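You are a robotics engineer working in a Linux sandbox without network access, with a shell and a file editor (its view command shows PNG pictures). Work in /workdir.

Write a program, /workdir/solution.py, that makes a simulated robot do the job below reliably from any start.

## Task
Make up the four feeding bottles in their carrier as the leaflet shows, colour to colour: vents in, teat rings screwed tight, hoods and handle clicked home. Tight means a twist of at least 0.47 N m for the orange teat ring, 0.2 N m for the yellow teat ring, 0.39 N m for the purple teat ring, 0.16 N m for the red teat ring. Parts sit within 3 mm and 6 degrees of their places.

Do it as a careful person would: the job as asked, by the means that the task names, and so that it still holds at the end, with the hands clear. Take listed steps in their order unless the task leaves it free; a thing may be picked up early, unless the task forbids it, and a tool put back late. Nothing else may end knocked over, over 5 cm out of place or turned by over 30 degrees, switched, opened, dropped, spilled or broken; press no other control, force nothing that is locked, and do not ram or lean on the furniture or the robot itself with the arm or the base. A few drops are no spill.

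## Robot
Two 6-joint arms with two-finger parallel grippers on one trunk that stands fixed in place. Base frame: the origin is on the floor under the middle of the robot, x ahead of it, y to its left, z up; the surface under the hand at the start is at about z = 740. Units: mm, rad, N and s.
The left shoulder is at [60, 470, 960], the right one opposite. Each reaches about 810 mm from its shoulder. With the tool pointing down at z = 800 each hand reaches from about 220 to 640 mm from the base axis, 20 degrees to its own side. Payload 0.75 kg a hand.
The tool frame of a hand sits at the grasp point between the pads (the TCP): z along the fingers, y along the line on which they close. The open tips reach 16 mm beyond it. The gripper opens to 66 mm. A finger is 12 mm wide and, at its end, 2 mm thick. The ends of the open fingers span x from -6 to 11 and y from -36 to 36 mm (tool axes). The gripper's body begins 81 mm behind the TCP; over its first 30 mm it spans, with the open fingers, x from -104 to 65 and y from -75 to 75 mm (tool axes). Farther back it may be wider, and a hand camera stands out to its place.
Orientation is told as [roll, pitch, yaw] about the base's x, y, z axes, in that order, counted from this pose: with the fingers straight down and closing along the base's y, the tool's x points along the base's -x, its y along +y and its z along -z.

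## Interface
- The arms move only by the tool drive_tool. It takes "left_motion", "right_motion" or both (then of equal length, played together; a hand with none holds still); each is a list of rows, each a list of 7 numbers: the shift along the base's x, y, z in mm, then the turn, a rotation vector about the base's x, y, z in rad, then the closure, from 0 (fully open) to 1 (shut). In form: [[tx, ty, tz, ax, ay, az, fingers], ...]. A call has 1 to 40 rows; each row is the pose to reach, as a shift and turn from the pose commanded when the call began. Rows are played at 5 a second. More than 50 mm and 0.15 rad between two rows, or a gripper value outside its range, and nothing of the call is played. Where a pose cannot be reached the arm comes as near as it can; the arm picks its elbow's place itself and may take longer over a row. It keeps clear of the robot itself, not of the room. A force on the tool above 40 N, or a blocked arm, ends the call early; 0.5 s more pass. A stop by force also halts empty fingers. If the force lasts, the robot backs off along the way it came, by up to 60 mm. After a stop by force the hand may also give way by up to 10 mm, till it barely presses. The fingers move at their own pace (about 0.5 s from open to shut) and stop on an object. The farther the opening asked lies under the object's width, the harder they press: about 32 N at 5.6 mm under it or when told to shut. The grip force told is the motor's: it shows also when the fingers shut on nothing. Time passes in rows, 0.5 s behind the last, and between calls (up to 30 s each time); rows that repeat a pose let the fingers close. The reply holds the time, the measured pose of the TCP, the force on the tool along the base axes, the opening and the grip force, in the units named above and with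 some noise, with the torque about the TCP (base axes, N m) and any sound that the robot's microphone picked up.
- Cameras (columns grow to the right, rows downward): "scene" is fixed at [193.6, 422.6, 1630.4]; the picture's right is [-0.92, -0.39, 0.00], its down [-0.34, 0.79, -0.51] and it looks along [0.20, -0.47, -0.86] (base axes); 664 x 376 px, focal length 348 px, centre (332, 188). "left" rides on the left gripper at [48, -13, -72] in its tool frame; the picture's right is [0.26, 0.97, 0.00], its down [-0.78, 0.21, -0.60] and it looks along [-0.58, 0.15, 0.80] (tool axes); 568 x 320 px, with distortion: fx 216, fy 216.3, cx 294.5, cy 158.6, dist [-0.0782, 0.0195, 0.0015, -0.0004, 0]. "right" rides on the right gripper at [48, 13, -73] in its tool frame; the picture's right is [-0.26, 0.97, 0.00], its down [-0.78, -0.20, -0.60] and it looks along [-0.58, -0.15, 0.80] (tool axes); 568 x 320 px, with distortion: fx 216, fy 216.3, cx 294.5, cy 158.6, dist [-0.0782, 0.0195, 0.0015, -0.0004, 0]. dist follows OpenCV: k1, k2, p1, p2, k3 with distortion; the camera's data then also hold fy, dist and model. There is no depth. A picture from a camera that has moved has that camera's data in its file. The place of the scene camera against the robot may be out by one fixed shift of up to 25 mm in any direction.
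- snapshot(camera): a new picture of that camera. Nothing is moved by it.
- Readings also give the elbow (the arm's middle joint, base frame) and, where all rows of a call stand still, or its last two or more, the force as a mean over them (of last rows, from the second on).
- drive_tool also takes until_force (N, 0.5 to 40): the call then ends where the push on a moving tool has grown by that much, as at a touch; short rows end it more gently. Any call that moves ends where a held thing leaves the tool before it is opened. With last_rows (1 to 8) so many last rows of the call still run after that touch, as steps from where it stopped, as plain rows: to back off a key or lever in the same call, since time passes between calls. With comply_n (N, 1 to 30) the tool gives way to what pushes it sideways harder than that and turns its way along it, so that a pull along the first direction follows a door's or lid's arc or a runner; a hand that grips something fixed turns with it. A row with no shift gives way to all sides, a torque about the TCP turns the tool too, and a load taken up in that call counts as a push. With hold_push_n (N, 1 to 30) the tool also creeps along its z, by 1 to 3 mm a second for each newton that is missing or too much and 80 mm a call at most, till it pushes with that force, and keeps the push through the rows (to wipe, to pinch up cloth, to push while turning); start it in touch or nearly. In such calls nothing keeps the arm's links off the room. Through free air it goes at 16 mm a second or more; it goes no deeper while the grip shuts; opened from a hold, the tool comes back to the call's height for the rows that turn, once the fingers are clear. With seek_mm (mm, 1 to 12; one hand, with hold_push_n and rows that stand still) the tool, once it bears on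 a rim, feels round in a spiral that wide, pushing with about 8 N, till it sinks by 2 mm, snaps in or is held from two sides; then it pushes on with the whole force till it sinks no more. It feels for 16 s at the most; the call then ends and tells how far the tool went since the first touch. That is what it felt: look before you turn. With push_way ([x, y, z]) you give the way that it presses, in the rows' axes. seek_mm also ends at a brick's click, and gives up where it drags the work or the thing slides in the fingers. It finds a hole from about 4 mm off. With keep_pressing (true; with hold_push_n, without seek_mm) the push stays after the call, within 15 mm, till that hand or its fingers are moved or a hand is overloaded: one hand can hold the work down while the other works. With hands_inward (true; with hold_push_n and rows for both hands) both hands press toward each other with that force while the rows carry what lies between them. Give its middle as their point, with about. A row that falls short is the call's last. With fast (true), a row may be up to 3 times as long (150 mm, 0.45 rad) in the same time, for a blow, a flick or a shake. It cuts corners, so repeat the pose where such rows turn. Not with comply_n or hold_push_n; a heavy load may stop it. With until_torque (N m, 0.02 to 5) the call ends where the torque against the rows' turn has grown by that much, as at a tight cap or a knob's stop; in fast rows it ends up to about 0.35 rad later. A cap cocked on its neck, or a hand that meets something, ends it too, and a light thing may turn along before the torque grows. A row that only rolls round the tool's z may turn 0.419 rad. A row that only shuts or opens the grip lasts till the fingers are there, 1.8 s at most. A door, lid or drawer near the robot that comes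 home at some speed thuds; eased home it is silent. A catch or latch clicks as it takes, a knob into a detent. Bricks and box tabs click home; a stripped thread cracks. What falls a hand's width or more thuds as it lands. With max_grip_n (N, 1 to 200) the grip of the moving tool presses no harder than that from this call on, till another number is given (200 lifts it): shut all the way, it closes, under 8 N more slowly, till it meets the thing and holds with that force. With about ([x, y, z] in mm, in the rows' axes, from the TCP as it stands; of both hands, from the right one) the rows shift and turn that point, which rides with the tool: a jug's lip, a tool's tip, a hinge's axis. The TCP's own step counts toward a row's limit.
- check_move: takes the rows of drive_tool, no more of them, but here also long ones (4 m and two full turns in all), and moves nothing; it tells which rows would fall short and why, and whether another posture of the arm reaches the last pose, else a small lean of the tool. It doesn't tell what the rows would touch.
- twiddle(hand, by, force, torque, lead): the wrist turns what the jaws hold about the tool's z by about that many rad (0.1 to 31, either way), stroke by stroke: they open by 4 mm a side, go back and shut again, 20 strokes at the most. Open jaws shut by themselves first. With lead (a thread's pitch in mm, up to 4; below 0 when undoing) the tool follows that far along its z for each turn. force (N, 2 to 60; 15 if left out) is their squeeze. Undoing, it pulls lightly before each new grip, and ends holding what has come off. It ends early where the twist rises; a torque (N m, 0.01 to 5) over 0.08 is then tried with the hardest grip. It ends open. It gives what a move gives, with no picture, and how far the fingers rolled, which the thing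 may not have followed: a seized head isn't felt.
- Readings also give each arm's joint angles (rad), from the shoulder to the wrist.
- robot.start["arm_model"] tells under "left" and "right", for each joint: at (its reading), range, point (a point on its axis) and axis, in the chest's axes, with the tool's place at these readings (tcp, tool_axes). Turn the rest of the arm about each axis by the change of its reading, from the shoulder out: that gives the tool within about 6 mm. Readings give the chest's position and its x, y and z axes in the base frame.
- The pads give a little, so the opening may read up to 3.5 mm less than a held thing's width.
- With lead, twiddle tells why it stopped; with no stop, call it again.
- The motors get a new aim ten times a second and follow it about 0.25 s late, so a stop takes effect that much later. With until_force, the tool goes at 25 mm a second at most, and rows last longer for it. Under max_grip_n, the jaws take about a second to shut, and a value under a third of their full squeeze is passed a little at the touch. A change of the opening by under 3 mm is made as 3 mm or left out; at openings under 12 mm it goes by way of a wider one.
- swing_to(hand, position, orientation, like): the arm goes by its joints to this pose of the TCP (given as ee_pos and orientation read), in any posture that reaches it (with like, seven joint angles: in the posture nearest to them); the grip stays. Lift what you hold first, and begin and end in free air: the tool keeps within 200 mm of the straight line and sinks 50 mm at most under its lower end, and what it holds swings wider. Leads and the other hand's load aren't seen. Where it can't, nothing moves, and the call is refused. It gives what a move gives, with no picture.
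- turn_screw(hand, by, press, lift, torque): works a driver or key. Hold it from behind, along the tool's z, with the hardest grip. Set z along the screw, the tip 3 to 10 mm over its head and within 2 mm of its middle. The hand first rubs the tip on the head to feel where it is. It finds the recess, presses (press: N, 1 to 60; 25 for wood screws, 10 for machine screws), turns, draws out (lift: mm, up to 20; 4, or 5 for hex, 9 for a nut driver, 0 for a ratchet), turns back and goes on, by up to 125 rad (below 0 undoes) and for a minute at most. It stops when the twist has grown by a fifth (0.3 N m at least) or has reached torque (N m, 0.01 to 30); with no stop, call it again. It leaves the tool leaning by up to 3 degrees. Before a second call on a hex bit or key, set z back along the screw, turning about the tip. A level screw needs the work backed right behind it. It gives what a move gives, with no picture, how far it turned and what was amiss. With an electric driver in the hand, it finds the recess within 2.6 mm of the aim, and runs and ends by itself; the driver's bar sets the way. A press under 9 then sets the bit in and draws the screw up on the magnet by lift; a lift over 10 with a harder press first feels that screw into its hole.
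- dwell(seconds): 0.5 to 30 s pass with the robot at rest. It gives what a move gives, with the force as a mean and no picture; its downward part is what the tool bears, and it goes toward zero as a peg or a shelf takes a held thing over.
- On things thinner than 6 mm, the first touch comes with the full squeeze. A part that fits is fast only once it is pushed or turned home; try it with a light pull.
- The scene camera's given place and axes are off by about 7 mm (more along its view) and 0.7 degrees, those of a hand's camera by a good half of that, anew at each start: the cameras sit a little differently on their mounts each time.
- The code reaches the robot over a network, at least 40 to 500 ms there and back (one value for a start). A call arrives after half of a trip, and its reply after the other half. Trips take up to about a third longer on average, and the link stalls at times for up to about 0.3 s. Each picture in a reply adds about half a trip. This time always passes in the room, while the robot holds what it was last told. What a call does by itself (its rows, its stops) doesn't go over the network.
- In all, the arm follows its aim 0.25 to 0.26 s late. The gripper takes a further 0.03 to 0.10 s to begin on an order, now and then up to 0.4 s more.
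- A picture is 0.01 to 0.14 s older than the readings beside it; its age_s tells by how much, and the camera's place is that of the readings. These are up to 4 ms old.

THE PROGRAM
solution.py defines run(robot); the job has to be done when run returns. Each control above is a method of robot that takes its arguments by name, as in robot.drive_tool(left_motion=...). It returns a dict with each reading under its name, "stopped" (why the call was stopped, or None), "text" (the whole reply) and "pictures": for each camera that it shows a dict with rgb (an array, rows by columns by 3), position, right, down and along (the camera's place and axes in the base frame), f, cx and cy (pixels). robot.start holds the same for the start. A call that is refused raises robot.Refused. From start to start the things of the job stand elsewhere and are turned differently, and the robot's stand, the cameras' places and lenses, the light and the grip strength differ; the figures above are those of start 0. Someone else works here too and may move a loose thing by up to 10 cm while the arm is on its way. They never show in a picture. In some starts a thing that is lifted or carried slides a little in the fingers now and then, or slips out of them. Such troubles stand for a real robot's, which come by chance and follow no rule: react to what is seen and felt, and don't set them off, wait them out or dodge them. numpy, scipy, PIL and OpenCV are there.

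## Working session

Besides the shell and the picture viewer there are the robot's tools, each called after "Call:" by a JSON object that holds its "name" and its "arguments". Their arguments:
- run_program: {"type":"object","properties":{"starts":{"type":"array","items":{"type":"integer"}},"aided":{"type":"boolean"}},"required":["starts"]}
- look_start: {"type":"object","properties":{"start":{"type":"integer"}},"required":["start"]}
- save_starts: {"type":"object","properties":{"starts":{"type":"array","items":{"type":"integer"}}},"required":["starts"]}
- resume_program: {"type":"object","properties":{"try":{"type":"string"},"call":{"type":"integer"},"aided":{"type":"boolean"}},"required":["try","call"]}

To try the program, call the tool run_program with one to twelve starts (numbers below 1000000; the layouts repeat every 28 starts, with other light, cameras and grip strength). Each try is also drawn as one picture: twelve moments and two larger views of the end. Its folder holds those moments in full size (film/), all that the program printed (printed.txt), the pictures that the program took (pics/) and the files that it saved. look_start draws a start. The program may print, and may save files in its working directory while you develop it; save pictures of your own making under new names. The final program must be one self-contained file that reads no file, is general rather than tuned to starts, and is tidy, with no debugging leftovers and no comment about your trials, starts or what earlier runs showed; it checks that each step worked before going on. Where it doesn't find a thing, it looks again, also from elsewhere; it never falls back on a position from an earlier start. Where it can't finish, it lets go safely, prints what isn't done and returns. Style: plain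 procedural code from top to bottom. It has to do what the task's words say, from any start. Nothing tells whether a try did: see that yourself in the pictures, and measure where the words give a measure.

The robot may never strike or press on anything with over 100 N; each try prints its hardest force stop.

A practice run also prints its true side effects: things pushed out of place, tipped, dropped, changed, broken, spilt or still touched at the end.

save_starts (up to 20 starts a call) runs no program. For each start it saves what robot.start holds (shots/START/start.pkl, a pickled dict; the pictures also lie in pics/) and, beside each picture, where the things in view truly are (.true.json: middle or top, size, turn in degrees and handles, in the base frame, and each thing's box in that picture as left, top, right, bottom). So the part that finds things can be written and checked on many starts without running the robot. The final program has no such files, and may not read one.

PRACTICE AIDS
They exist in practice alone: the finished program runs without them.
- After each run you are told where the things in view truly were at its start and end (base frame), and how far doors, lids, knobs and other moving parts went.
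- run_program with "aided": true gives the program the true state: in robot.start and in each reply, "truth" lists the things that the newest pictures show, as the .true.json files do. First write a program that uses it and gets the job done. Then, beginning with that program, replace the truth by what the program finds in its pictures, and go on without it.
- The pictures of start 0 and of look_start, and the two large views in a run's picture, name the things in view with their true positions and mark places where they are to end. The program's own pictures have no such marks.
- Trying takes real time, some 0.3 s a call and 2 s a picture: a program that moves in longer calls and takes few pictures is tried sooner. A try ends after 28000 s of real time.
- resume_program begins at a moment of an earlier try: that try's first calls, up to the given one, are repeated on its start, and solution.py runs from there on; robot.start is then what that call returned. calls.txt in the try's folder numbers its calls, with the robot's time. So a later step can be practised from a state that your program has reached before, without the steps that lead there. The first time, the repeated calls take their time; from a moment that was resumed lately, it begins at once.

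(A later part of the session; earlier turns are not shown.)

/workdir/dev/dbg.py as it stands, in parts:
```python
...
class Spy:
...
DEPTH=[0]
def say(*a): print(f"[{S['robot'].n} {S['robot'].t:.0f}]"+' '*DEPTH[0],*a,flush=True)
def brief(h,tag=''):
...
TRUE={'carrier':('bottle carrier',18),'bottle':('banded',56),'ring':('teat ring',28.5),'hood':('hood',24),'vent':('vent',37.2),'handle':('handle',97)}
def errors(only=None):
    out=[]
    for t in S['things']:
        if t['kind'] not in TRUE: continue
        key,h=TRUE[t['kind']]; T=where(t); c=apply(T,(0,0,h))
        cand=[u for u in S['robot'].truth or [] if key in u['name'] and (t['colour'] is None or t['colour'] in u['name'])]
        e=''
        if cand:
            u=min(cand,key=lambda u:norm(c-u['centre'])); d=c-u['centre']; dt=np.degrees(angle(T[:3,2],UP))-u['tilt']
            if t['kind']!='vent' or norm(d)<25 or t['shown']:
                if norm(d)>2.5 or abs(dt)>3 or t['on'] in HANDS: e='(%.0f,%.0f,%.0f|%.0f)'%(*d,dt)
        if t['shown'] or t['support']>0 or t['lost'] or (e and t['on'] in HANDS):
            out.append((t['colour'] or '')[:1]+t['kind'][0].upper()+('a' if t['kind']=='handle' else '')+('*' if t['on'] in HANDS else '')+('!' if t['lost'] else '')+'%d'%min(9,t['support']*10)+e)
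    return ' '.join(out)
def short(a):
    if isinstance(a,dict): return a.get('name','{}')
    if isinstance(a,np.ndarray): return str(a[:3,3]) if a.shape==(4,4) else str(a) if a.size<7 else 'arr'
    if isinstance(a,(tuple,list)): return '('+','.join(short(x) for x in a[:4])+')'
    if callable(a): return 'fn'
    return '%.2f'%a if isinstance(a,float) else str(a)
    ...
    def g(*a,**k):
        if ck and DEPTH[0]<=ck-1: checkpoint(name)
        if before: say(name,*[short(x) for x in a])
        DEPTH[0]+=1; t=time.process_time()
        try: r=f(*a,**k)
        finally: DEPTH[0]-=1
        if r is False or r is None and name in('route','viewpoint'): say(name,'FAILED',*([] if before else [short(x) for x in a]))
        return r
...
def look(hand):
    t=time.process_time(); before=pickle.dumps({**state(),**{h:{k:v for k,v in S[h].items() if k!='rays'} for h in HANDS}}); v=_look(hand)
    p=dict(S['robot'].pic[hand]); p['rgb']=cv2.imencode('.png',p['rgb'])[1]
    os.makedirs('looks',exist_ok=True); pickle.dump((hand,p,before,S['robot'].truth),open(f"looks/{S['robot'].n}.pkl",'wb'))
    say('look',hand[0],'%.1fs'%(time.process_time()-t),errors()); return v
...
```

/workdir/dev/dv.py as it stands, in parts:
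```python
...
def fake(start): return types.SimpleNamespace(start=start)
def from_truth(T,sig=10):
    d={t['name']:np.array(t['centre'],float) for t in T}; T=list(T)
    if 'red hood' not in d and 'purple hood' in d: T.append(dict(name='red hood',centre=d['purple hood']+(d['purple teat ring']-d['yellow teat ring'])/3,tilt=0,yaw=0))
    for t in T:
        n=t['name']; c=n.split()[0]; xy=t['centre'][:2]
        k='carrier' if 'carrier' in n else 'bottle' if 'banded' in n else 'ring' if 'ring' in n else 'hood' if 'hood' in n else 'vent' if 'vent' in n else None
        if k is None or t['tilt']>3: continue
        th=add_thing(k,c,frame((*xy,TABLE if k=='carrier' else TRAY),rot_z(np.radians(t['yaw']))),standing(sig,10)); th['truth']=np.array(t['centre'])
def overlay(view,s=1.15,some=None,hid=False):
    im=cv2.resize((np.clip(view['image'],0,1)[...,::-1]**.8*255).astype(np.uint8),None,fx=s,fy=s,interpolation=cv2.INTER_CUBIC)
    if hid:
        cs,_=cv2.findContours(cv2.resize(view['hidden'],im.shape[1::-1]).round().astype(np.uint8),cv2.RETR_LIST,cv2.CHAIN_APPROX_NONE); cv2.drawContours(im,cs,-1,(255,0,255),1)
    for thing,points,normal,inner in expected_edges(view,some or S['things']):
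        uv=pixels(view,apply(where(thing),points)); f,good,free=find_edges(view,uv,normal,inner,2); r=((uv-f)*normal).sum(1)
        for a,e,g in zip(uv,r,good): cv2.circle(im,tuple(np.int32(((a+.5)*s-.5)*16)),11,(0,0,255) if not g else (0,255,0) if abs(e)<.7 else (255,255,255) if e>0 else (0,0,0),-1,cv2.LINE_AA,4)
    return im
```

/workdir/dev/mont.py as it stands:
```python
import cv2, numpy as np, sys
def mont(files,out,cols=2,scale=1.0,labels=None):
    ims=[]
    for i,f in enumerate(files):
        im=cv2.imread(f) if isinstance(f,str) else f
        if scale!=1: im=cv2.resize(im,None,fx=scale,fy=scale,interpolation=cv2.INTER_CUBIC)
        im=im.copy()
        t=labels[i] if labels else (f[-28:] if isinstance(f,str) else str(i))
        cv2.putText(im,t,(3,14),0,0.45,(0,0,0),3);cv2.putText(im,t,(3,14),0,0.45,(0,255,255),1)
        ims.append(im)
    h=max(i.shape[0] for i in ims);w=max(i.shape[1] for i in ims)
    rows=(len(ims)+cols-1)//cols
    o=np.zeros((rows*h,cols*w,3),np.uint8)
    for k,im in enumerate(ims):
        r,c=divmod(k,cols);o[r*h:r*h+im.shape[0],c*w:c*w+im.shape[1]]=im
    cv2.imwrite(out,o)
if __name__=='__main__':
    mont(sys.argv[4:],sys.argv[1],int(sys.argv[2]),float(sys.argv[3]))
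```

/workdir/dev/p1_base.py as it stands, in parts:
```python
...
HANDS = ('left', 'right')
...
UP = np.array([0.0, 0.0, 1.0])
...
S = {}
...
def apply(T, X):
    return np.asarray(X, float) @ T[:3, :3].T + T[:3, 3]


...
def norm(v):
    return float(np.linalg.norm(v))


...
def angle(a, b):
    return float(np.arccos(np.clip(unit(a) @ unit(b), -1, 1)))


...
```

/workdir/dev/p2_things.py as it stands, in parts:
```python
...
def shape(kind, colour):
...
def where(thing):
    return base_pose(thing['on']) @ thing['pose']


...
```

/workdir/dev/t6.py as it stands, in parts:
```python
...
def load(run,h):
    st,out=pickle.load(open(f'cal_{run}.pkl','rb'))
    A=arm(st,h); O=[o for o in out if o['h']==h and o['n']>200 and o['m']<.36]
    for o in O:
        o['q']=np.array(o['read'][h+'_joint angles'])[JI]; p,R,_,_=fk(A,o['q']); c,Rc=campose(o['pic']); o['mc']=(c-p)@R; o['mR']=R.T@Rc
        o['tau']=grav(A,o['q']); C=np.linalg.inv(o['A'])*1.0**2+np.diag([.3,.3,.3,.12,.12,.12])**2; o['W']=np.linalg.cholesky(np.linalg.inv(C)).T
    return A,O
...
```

Call:
{"name": "run_program", "arguments": {"starts": [22,0], "aided": true}}

```text
start 22: the program ran to its end; ended at 50 s after 26 calls; force stops 0; side effects: none; picture: runs/019_start22/film.png
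truly, at the start (base frame, mm): bottle carrier middle [537.0, 122.0, 758.0], turned -89.0 degrees; orange banded bottle middle [505.0, 366.0, 800.0], turned -88.0 degrees; vent tube middle [396.0, 494.0, 781.0], turned 92.0 degrees; yellow banded bottle middle [501.0, 497.0, 800.0], turned -88.0 degrees; vent tube middle [464.0, 402.0, 755.0], turned -156.0 degrees; purple banded bottle middle [507.0, 300.0, 800.0], turned -88.0 degrees; vent tube middle [396.0, 376.0, 755.0], turned 90.0 degrees; red banded bottle middle [503.0, 432.0, 800.0], turned -88.0 degrees; vent tube middle [402.0, 296.0, 781.0], turned 92.0 degrees; orange teat ring middle [400.0, -100.0, 772.0], turned 81.0 degrees; orange hood middle [463.0, -244.0, 768.0], turned 81.0 degrees; yellow teat ring middle [380.0, -231.0, 772.0], turned 81.0 degrees; yellow hood middle [473.0, -178.0, 768.0], turned 81.0 degrees; purple teat ring middle [409.0, -35.0, 772.0], turned 81.0 degrees; purple hood middle [483.0, -113.0, 768.0], turned 81.0 degrees; red teat ring middle [390.0, -166.0, 772.0], turned 81.0 degrees
truly, at the end (base frame, mm): bottle carrier middle [537.0, 122.0, 758.0], turned -89.0 degrees; orange banded bottle middle [505.0, 366.0, 800.0], turned -88.0 degrees; vent tube middle [396.0, 494.0, 781.0], turned 92.0 degrees; yellow banded bottle middle [501.0, 497.0, 800.0], turned -88.0 degrees; vent tube middle [464.0, 402.0, 755.0], turned -156.0 degrees; purple banded bottle middle [507.0, 300.0, 800.0], turned -88.0 degrees; vent tube middle [396.0, 376.0, 755.0], turned 90.0 degrees; red banded bottle middle [503.0, 432.0, 800.0], turned -88.0 degrees; vent tube middle [402.0, 296.0, 781.0], turned 92.0 degrees; orange teat ring middle [400.0, -100.0, 772.0], turned 81.0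 degrees; orange hood middle [463.0, -244.0, 768.0], turned 81.0 degrees; yellow teat ring middle [380.0, -231.0, 772.0], turned 81.0 degrees; yellow hood middle [473.0, -178.0, 768.0], turned 81.0 degrees; purple teat ring middle [409.0, -35.0, 772.0], turned 81.0 degrees; purple hood middle [483.0, -113.0, 768.0], turned 81.0 degrees; red teat ring middle [390.0, -166.0, 772.0], turned 81.0 degrees
[2 2] look r 1.3s rR8(-6,-6,1|0) oR7(-9,-6,1|0) oH8 yH9(-6,-3,0|0) yR9(-3,-6,1|0) Ha9
[4 6] look r 0.9s rR8(3,-2,0|0) oR8(2,-3,1|0) oH6(5,-1,-0|0) yH9(3,-2,0|0) yR8(4,-2,1|0) Ha8 rH8 pH9(2,-2,0|0) pR8(3,-3,1|0)
[6 10] look r 1.2s rR8(4,-2,0|0) oR8(4,-3,1|0) oH8(5,-1,-0|0) yH9(4,-2,0|0) yR8(4,-2,1|0) Ha8 rH9 pH8(3,-2,0|0) pR8(4,-3,1|0) pB8(2,-4,-0|0) V9(0,9,-3|6) C9(3,-3,0|0)
[8 18] look r 1.2s rR8(4,-2,0|0) oR8(4,-3,1|0) oH5(4,-2,0|0) yH8(4,-3,-0|0) yR8(4,-2,1|0) rH8 pH5(4,-3,0|0) pR9(5,-3,0|0) pB8(7,-5,0|0) V8(7,2,-1|6) C9(6,-4,-0|0)
[11 30] look r 0.9s pB8(9,-6,-0|0) V9(10,-0,0|6) C9(7,-5,-0|0) oB8(9,-6,0|0)
[13 33] look r 0.7s rR8(4,-3,0|0) oR8(5,-4,1|0) oH7(4,-4,0|0) yH9(4,-5,-0|0) yR8(4,-3,1|0) rH9 pH9(4,-5,0|0) pR8(6,-4,1|0) pB8(8,-6,-0|0) V7(9,-1,1|6) C9(7,-5,-0|0) oB7(9,-6,-0|0) rB6(10,-6,-0|0)
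[15 35] look l 0.8s rH6 pH7(3,-5,0|0) pR7(5,-4,0|0) pB8(7,-5,0|0) V9(7,-2,2|6) C7(6,-5,-0|0) oB8(8,-5,-0|0) rB8(9,-3,-0|0) yB8(9,0,0|0) V6(5,-5,0|0) V6(6,0,0|0)
[17 38] look l 0.7s pB8(7,-5,-0|0) V9(7,-3,2|6) C9(5,-5,-0|0) oB8(8,-5,-0|0) rB8(9,-3,-0|0) yB8(9,-1,0|0) V8(6,-4,0|0) V6(7,-0,0|0) V9(6,-2,-1|1)
[19 42] look l 0.4s rR5(2,-4,0|0) oR5(2,-5,1|0) oH7(2,-4,0|0) yH7(2,-5,0|0) Ha8 rH5 pH7(2,-5,0|0) pR8(4,-5,0|0) pB8(5,-6,-0|0) V7(5,-3,2|6) C7(4,-5,-0|0) oB8(6,-5,-0|0) rB8(6,-4,-0|0) yB8(6,-2,0|0) V5(4,-5,0|0) V7(5,-2,0|0) V8(4,-3,-0|1)
[21 44] look l 0.3s oH7(2,-3,0|0) yH7(2,-4,0|0) Ha9 rH5 pH6(2,-4,0|0) C9(4,-5,-0|0)
[23 47] look l 0.4s oH6(2,-3,0|0) yH7(2,-4,0|0) rH6 pH6(2,-4,0|0) pR5(4,-4,0|0) pB9(6,-5,-0|0) V8(6,-2,2|6) C9(5,-5,-0|0) oB8(6,-4,-0|0) rB8(7,-3,-0|0) yB4(7,-1,0|0) V8(5,-4,0|0) V8(5,-2,0|1)
[25 50] look l 0.3s rH4 pB8(6,-5,-0|0) V8(6,-2,1|5) C8(5,-5,-0|0) oB8(6,-4,-0|0) rB8(7,-3,-0|0) yB8(7,-1,0|0) V6(5,-4,0|0) V6(6,-1,0|0) V9(5,-2,0|1)
True
10.316588398
left 2 [-2.2  0.7 -0.   6.6 -1.  -2.5  2.  -0.2  6.7  0.8 -0.3  0.1 -0.8 -1.2 -4.2 -0.   0.2 -0.1  0.6  0.5  0.  -0.1  0.2 -0.1]
right 2 [ 0.9 -1.  -0.1 -4.6 -2.6  3.8 -4.1  0.4 -0.1  0.   1.2  0.1  2.7 -1.7 -2.5  0.  -0.2  0.2 -0.1 -0.4  0.4  0.2 -0.   0.1]
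rR0(2,-3,0|0) oR0(3,-4,0|0) oH0(2,-3,0|0) yH0(2,-4,0|0) yR0(2,-2,1|0) Ha0 rH4 pH0(2,-4,0|0) pR0(4,-4,0|0) pB8(6,-5,-0|0) V8(6,-2,1|5) C8(5,-5,-0|0) oB8(6,-4,-0|0) rB8(7,-3,-0|0) yB8(7,-1,0|0) V6(5,-4,0|0) V6(6,-1,0|0) V9(5,-2,0|1)

start 0: the program ran to its end; ended at 94 s after 61 calls; force stops 0; side effects: none; picture: runs/019_start0/film.png
truly, at the start (base frame, mm): bottle carrier middle [510.0, -38.0, 758.0], turned 93.0 degrees; orange banded bottle middle [488.0, 204.0, 800.0], turned -82.0 degrees; vent tube middle [339.0, 330.0, 759.0], turned 15.0 degrees; yellow banded bottle middle [470.0, 335.0, 800.0], turned -82.0 degrees; vent tube middle [420.0, 248.0, 755.0], turned -165.0 degrees; purple banded bottle middle [497.0, 139.0, 800.0], turned -82.0 degrees; vent tube middle [354.0, 238.0, 755.0], turned 27.0 degrees; red banded bottle middle [479.0, 270.0, 800.0], turned -82.0 degrees; vent tube middle [393.0, 125.0, 781.0], turned 98.0 degrees; orange teat ring middle [366.0, -306.0, 772.0], turned 105.0 degrees; orange hood middle [481.0, -411.0, 768.0], turned 105.0 degrees; yellow teat ring middle [400.0, -433.0, 772.0], turned 105.0 degrees; yellow hood middle [464.0, -348.0, 768.0], turned 105.0 degrees; purple teat ring middle [348.0, -242.0, 772.0], turned 105.0 degrees; purple hood middle [447.0, -284.0, 768.0], turned 105.0 degrees; red teat ring middle [383.0, -370.0, 772.0], turned 105.0 degrees
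truly, at the end (base frame, mm): bottle carrier middle [510.0, -38.0, 758.0], turned 93.0 degrees; orange banded bottle middle [488.0, 204.0, 800.0], turned -82.0 degrees; vent tube middle [339.0, 330.0, 759.0], turned 15.0 degrees; yellow banded bottle middle [470.0, 335.0, 800.0], turned -82.0 degrees; vent tube middle [420.0, 248.0, 755.0], turned -165.0 degrees; purple banded bottle middle [497.0, 139.0, 800.0], turned -82.0 degrees; vent tube middle [354.0, 238.0, 755.0], turned 27.0 degrees; red banded bottle middle [479.0, 270.0, 800.0], turned -82.0 degrees; vent tube middle [393.0, 125.0, 781.0], turned 98.0 degrees; orange teat ring middle [366.0, -306.0, 772.0], turned 105.0 degrees; orange hood middle [481.0, -411.0, 768.0], turned 105.0 degrees; yellow teat ring middle [400.0, -433.0, 772.0], turned 105.0 degrees; yellow hood middle [464.0, -348.0, 768.0], turned 105.0 degrees; purple teat ring middle [348.0, -242.0, 772.0], turned 105.0 degrees; purple hood middle [447.0, -284.0, 768.0], turned 105.0 degrees; red teat ring middle [383.0, -370.0, 772.0], turned 105.0 degrees
7(7,-3,0|0) V7(8,-2,-1|-1) V!0(7,-3,0|0) rB8(9,-3,0|0) oB7(8,-3,-0|0) yB9(10,-2,-0|0) V9(9,-2,-1|-0)
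[38 62] look l 0.4s rH7 oH4(3,-2,0|0) yH7(3,-2,-0|0) pH7(3,-2,-0|0) yR6(3,-1,1|0) C9(6,-3,0|0) pB8(8,-3,0|0) V8(8,-1,-1|-1) V6(7,-3,0|0) rB8(9,-3,0|0) oB8(9,-3,-0|0) yB7(10,-1,-0|0) V8(9,-1,-1|-0)
[40 65] look l 0.5s pH!0(3,-2,-0|0) C9(6,-3,0|0) pB8(8,-3,0|0) V9(8,-1,-0|-1) V7(7,-3,0|0) rB8(9,-2,0|0) oB8(8,-2,-0|0) V9(9,-1,-1|-0)
[42 69] look l 0.4s rH7 oH7(3,-2,0|0) yH6(3,-1,-0|0) pH6(3,-2,-0|0) Ha9 C9(6,-3,0|0) pB8(8,-3,0|0) V8(8,-1,-0|-1) V6(7,-3,0|0) rB8(9,-2,0|0) oB8(8,-2,-0|0) yB8(10,-1,0|0) V9(9,-1,-1|-0)
[44 71] look l 0.2s rH7 oR7(3,-1,0|0) pR8(5,-1,0|0) rR7(3,-0,0|0) Ha8 C9(6,-3,0|0) pB9(7,-3,0|0) oB8(8,-2,-0|0)
[46 73] look l 0.5s rH8 oR8(3,-1,0|0) yH7(3,-2,-0|0) pH8(3,-2,-0|0) pR8(5,-1,0|0) rR8(3,-0,0|0) yR8(2,-1,1|0) C9(6,-3,0|0) pB9(7,-3,0|0) V8(7,-2,0|0) rB6(9,-2,0|0) oB8(8,-2,-0|0)
[48 76] look l 0.5s rH6 C8(5,-3,0|0) pB8(7,-3,0|0) V8(8,-1,-0|-1) V6(7,-2,0|0) rB8(9,-2,-0|0) oB8(8,-2,-0|0) yB8(9,-1,-0|0) V8(9,-1,-1|-0)
[50 78] look l 0.7s rH7 oR6(3,-1,0|0) yH7(3,-2,-0|0) pH7(3,-2,-0|0) pR8(4,-1,0|0) C8(5,-3,0|0) pB8(7,-3,0|0) V9(8,-1,-0|-1) V6(7,-2,0|0) rB8(9,-2,-0|0) oB8(8,-2,-0|0) yB8(9,-1,-0|0) V8(9,-1,-1|-0)
[52 82] look l 0.4s C9(5,-3,0|0) pB8(7,-3,0|0) V9(8,-1,-0|-1) V6(7,-2,0|0) rB8(9,-2,-0|0) oB8(8,-2,-0|0) yB8(9,-1,-0|0) V9(9,-1,-1|-0)
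[54 86] look l 0.6s rH7 oH7(3,-2,0|0) yH7(3,-2,-0|0) pH7(3,-2,-0|0) Ha9 C9(5,-3,0|0) pB8(7,-3,0|0) V8(8,-1,-0|-1) V6(7,-2,0|0) rB8(9,-2,-0|0) oB8(8,-2,-0|0) yB8(9,-1,-0|0) V9(9,-1,-1|-0)
[56 88] look l 0.4s rH6 oR8(3,-1,0|0) pR8(4,-1,0|0) rR7(3,-0,0|0) Ha9 C9(5,-3,1|0) pB9(7,-3,0|0) oB8(8,-2,-0|0)
[58 90] look l 0.4s rH8 oR8(3,-1,0|0) pH7(3,-2,-0|0) pR8(4,-1,0|0) rR8(3,-0,0|0) yR8(2,-1,1|0) C9(5,-3,1|0) pB8(7,-3,0|0) V7(7,-2,0|0) rB7(9,-2,-0|0) oB8(8,-2,-0|0) V5(9,-0,-0|-0)
[60 93] look l 0.7s rH8 C8(5,-3,1|0) pB8(7,-3,0|0) V8(8,-1,-0|-1) V5(7,-2,0|0) rB8(9,-2,-0|0) oB8(8,-2,-0|0) yB7(9,-1,-0|0) V8(9,-0,-0|-0)
False
18.019178194
left 2 [ 1.1  1.3 -0.4 -2.7 -3.9  2.4 -0.1 -0.5  3.5  0.5 -1.  -0.1  1.2  4.4  6.8  0.5 -0.5 -0.4  0.1  0.4 -0.1 -0.2  0.  -0.2]
right 2 [-0.4  0.5  1.2 -0.8 -2.9  3.1 -0.8  0.4  0.1 -0.1 -1.2 -0.  -6.4  4.4  5.   0.3 -0.4 -0.  -0.2  0.  -0.3 -0.1 -0.2  0. ]
rH8 oR0(3,-1,0|0) oH0(3,-2,0|0) yH0(3,-2,-0|0) pH0(3,-2,-0|0) pR0(4,-1,0|0) rR0(3,-0,0|0) yR0(2,-1,1|0) Ha0 C8(5,-3,1|0) pB8(7,-3,0|0) V8(8,-1,-0|-1) V5(7,-2,0|0) rB8(9,-2,-0|0) oB8(8,-2,-0|0) yB7(9,-1,-0|0) V8(9,-0,-0|-0)
```

```bash
cd /workdir/dev; python3 - <<'E'
s=open('dbg.py').read()
s=s.replace('''def say(*a): print(f"[{S['robot'].n} {S['robot'].t:.0f}]"+' '*DEPTH[0],*a,flush=True)''','''def say(*a): print(f"[{S['robot'].n} {S['robot'].t:.0f}]"+' '*DEPTH[0],*a,file=open('log.txt','a'))''')
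a=s.index("def errors("); b=s.index("def short(")
s=s[:a]+'''FIT=[np.zeros(3)]
def matches():
    for t in S['things']:
        if t['kind'] not in TRUE: continue
        key,h=TRUE[t['kind']]; T=where(t); c=apply(T,(0,0,h))
        cand=[u for u in S['robot'].truth or [] if key in u['name'] and (t['colour'] is None or t['colour'] in u['name'])]
        u=min(cand,key=lambda u:norm(c-u['centre'])) if cand else None
        if u and t['kind']=='vent' and norm(c-u['centre'])>30 and not t['shown']: u=None
        yield t,T,c,u
def errors():
    out=[]; M=list(matches()); A=lambda c:np.array([[1,0,-c[1]/300],[0,1,(c[0]-450)/300]])
    good=[(A(c),(c-u['centre'])[:2]) for t,T,c,u in M if u and t['on'] is None and t['support']>.5 and t['kind']!='vent' and norm(c-u['centre'])<20]
    if good:
        J=np.concatenate([g[0] for g in good]+[np.eye(3)*.7]); r=np.concatenate([g[1] for g in good]+[FIT[0]*.7]); FIT[0]=np.linalg.lstsq(J,r,rcond=None)[0]
    for t,T,c,u in M:
        e=''
        if u:
            d=c-u['centre']-np.r_[A(c)@FIT[0],0]; dt=np.degrees(angle(T[:3,2],UP))-u['tilt']
            if norm(d)>2.2 or abs(dt)>3 or t['on'] in HANDS: e='(%d,%d,%d|%d)'%(*np.round(d),round(dt))
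        if (t['shown'] and t['support']<.5) or t['lost'] or (e and (t['on'] in HANDS or t['support']>0 or norm(d)>6)):
            out.append((t['colour'] or '')[:1]+t['kind'][0].upper()+('a' if t['kind']=='handle' else '')+('*' if t['on'] in HANDS else '')+('!' if t['lost'] else '')+'%d'%min(9,t['support']*10)+e)
    return 'ok%d '%sum(t['support']>=.5 for t in S['things'])+' '.join(out)
'''+s[b:]
open('dbg.py','w').write(s)
s=open('dv.py').read()
a=s.index("def from_truth"); b=s.index("def overlay")
s=s[:a]+s[b:]+'''
def run_dir(r): return glob.glob(f'/workdir/runs/{r}*')[0] if '_' not in r else '/workdir/runs/'+r.replace('_','_start').replace('startstart','start')
def load_look(r,n):
    hand,p,before,truth=pickle.load(open(f'{run_dir(r)}/looks/{n}.pkl','rb')); p['rgb']=cv2.imdecode(p['rgb'],1)
    S.clear(); S.update(pickle.loads(before)); S['robot']=types.SimpleNamespace(snapshot=lambda camera:dict(pictures={camera:p}),truth=truth,n=n,t=0); return hand,p
def load_ck(r,n):
    d,n=pickle.load(open(glob.glob(f'{run_dir(r)}/ck_{n}_*.pkl')[0],'rb')); S.clear(); S.update(d); S['robot']=types.SimpleNamespace(n=n,t=0,truth=None)
def relook(r,n,s=1.12,hid=False):
    hand,p=load_look(r,n); v=look(hand); im=overlay(v,s,hid=hid); cv2.putText(im,f'{n} {hand}',(4,14),0,.45,(255,255,255)); return v,im
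def sheet(ims,cols=2,name='a'):
    h=max(i.shape[0] for i in ims); w=max(i.shape[1] for i in ims); ims=[np.pad(i,((0,h-i.shape[0]),(0,w-i.shape[1]),(0,0))) for i in ims]
    ims+= [ims[0]*0]*(-len(ims)%cols); cv2.imwrite(f'/workdir/v/{name}.png',np.vstack([np.hstack(ims[k:k+cols]) for k in range(0,len(ims),cols)]))
'''
open('dv.py','w').write(s)
E
cat > lk.py <<'E'
exec(open('/workdir/dev/dv.py').read())
ims=[]
for n in sys.argv[2:]:
    v,im=relook(sys.argv[1],int(n),1.12 if len(sys.argv)>3 else 2); ims.append(im)
    print(n,[(t['name'],round(t['support'],2),'LOST'*t['lost']) for t in S['things'] if t['shown'] and t['support']<.6])
sheet(ims,2 if len(ims)>1 else 1)
E
sed -i 's/round(t\[.support.\],2)/"%.2f"%t["support"]/' lk.py; python3 lk.py 019_0 42 48 54 60; cat > t25.py <<'E'
exec(open('/workdir/dev/dv.py').read())
for n in (36,38,48,52,60):
    hand,p=load_look('019_0',n); _b=best_rest
    def best_rest(view,blob,kind,*a):
        r=_b(view,blob,kind,*a)
        if kind=='vent' and r[0]>0: print(n,blob.sum(),'%.2f'%r[0],apply(r[1],(0,0,37)))
        return r
    _r=refit
    def refit(view,t,*a):
        r=_r(view,t,*a); print(' refit',t['name'],r); return r
    look(hand); best_rest=_b; refit=_r
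print([t for t in S['robot'].truth if 'vent' in t['name']][0])
E
python3 t25.py
```

```text
42 []
48 []
54 []
60 [('vent', '0.52', '')]
36 143 0.67 [347.79 331.33 755.65]
38 146 0.73 [347.73 330.36 755.65]
48 178 0.73 [346.81 331.96 755.65]
52 111 0.71 [347.78 328.78 755.65]
60 148 0.72 [347.38 331.27 755.65]
{'name': 'vent tube', 'centre': [339.0, 330.0, 759.0], 'size': [36.0, 36.0, 74.0], 'yaw': 15.0, 'tilt': 86, 'foot_top_z': [739.0, 780.0]}
```

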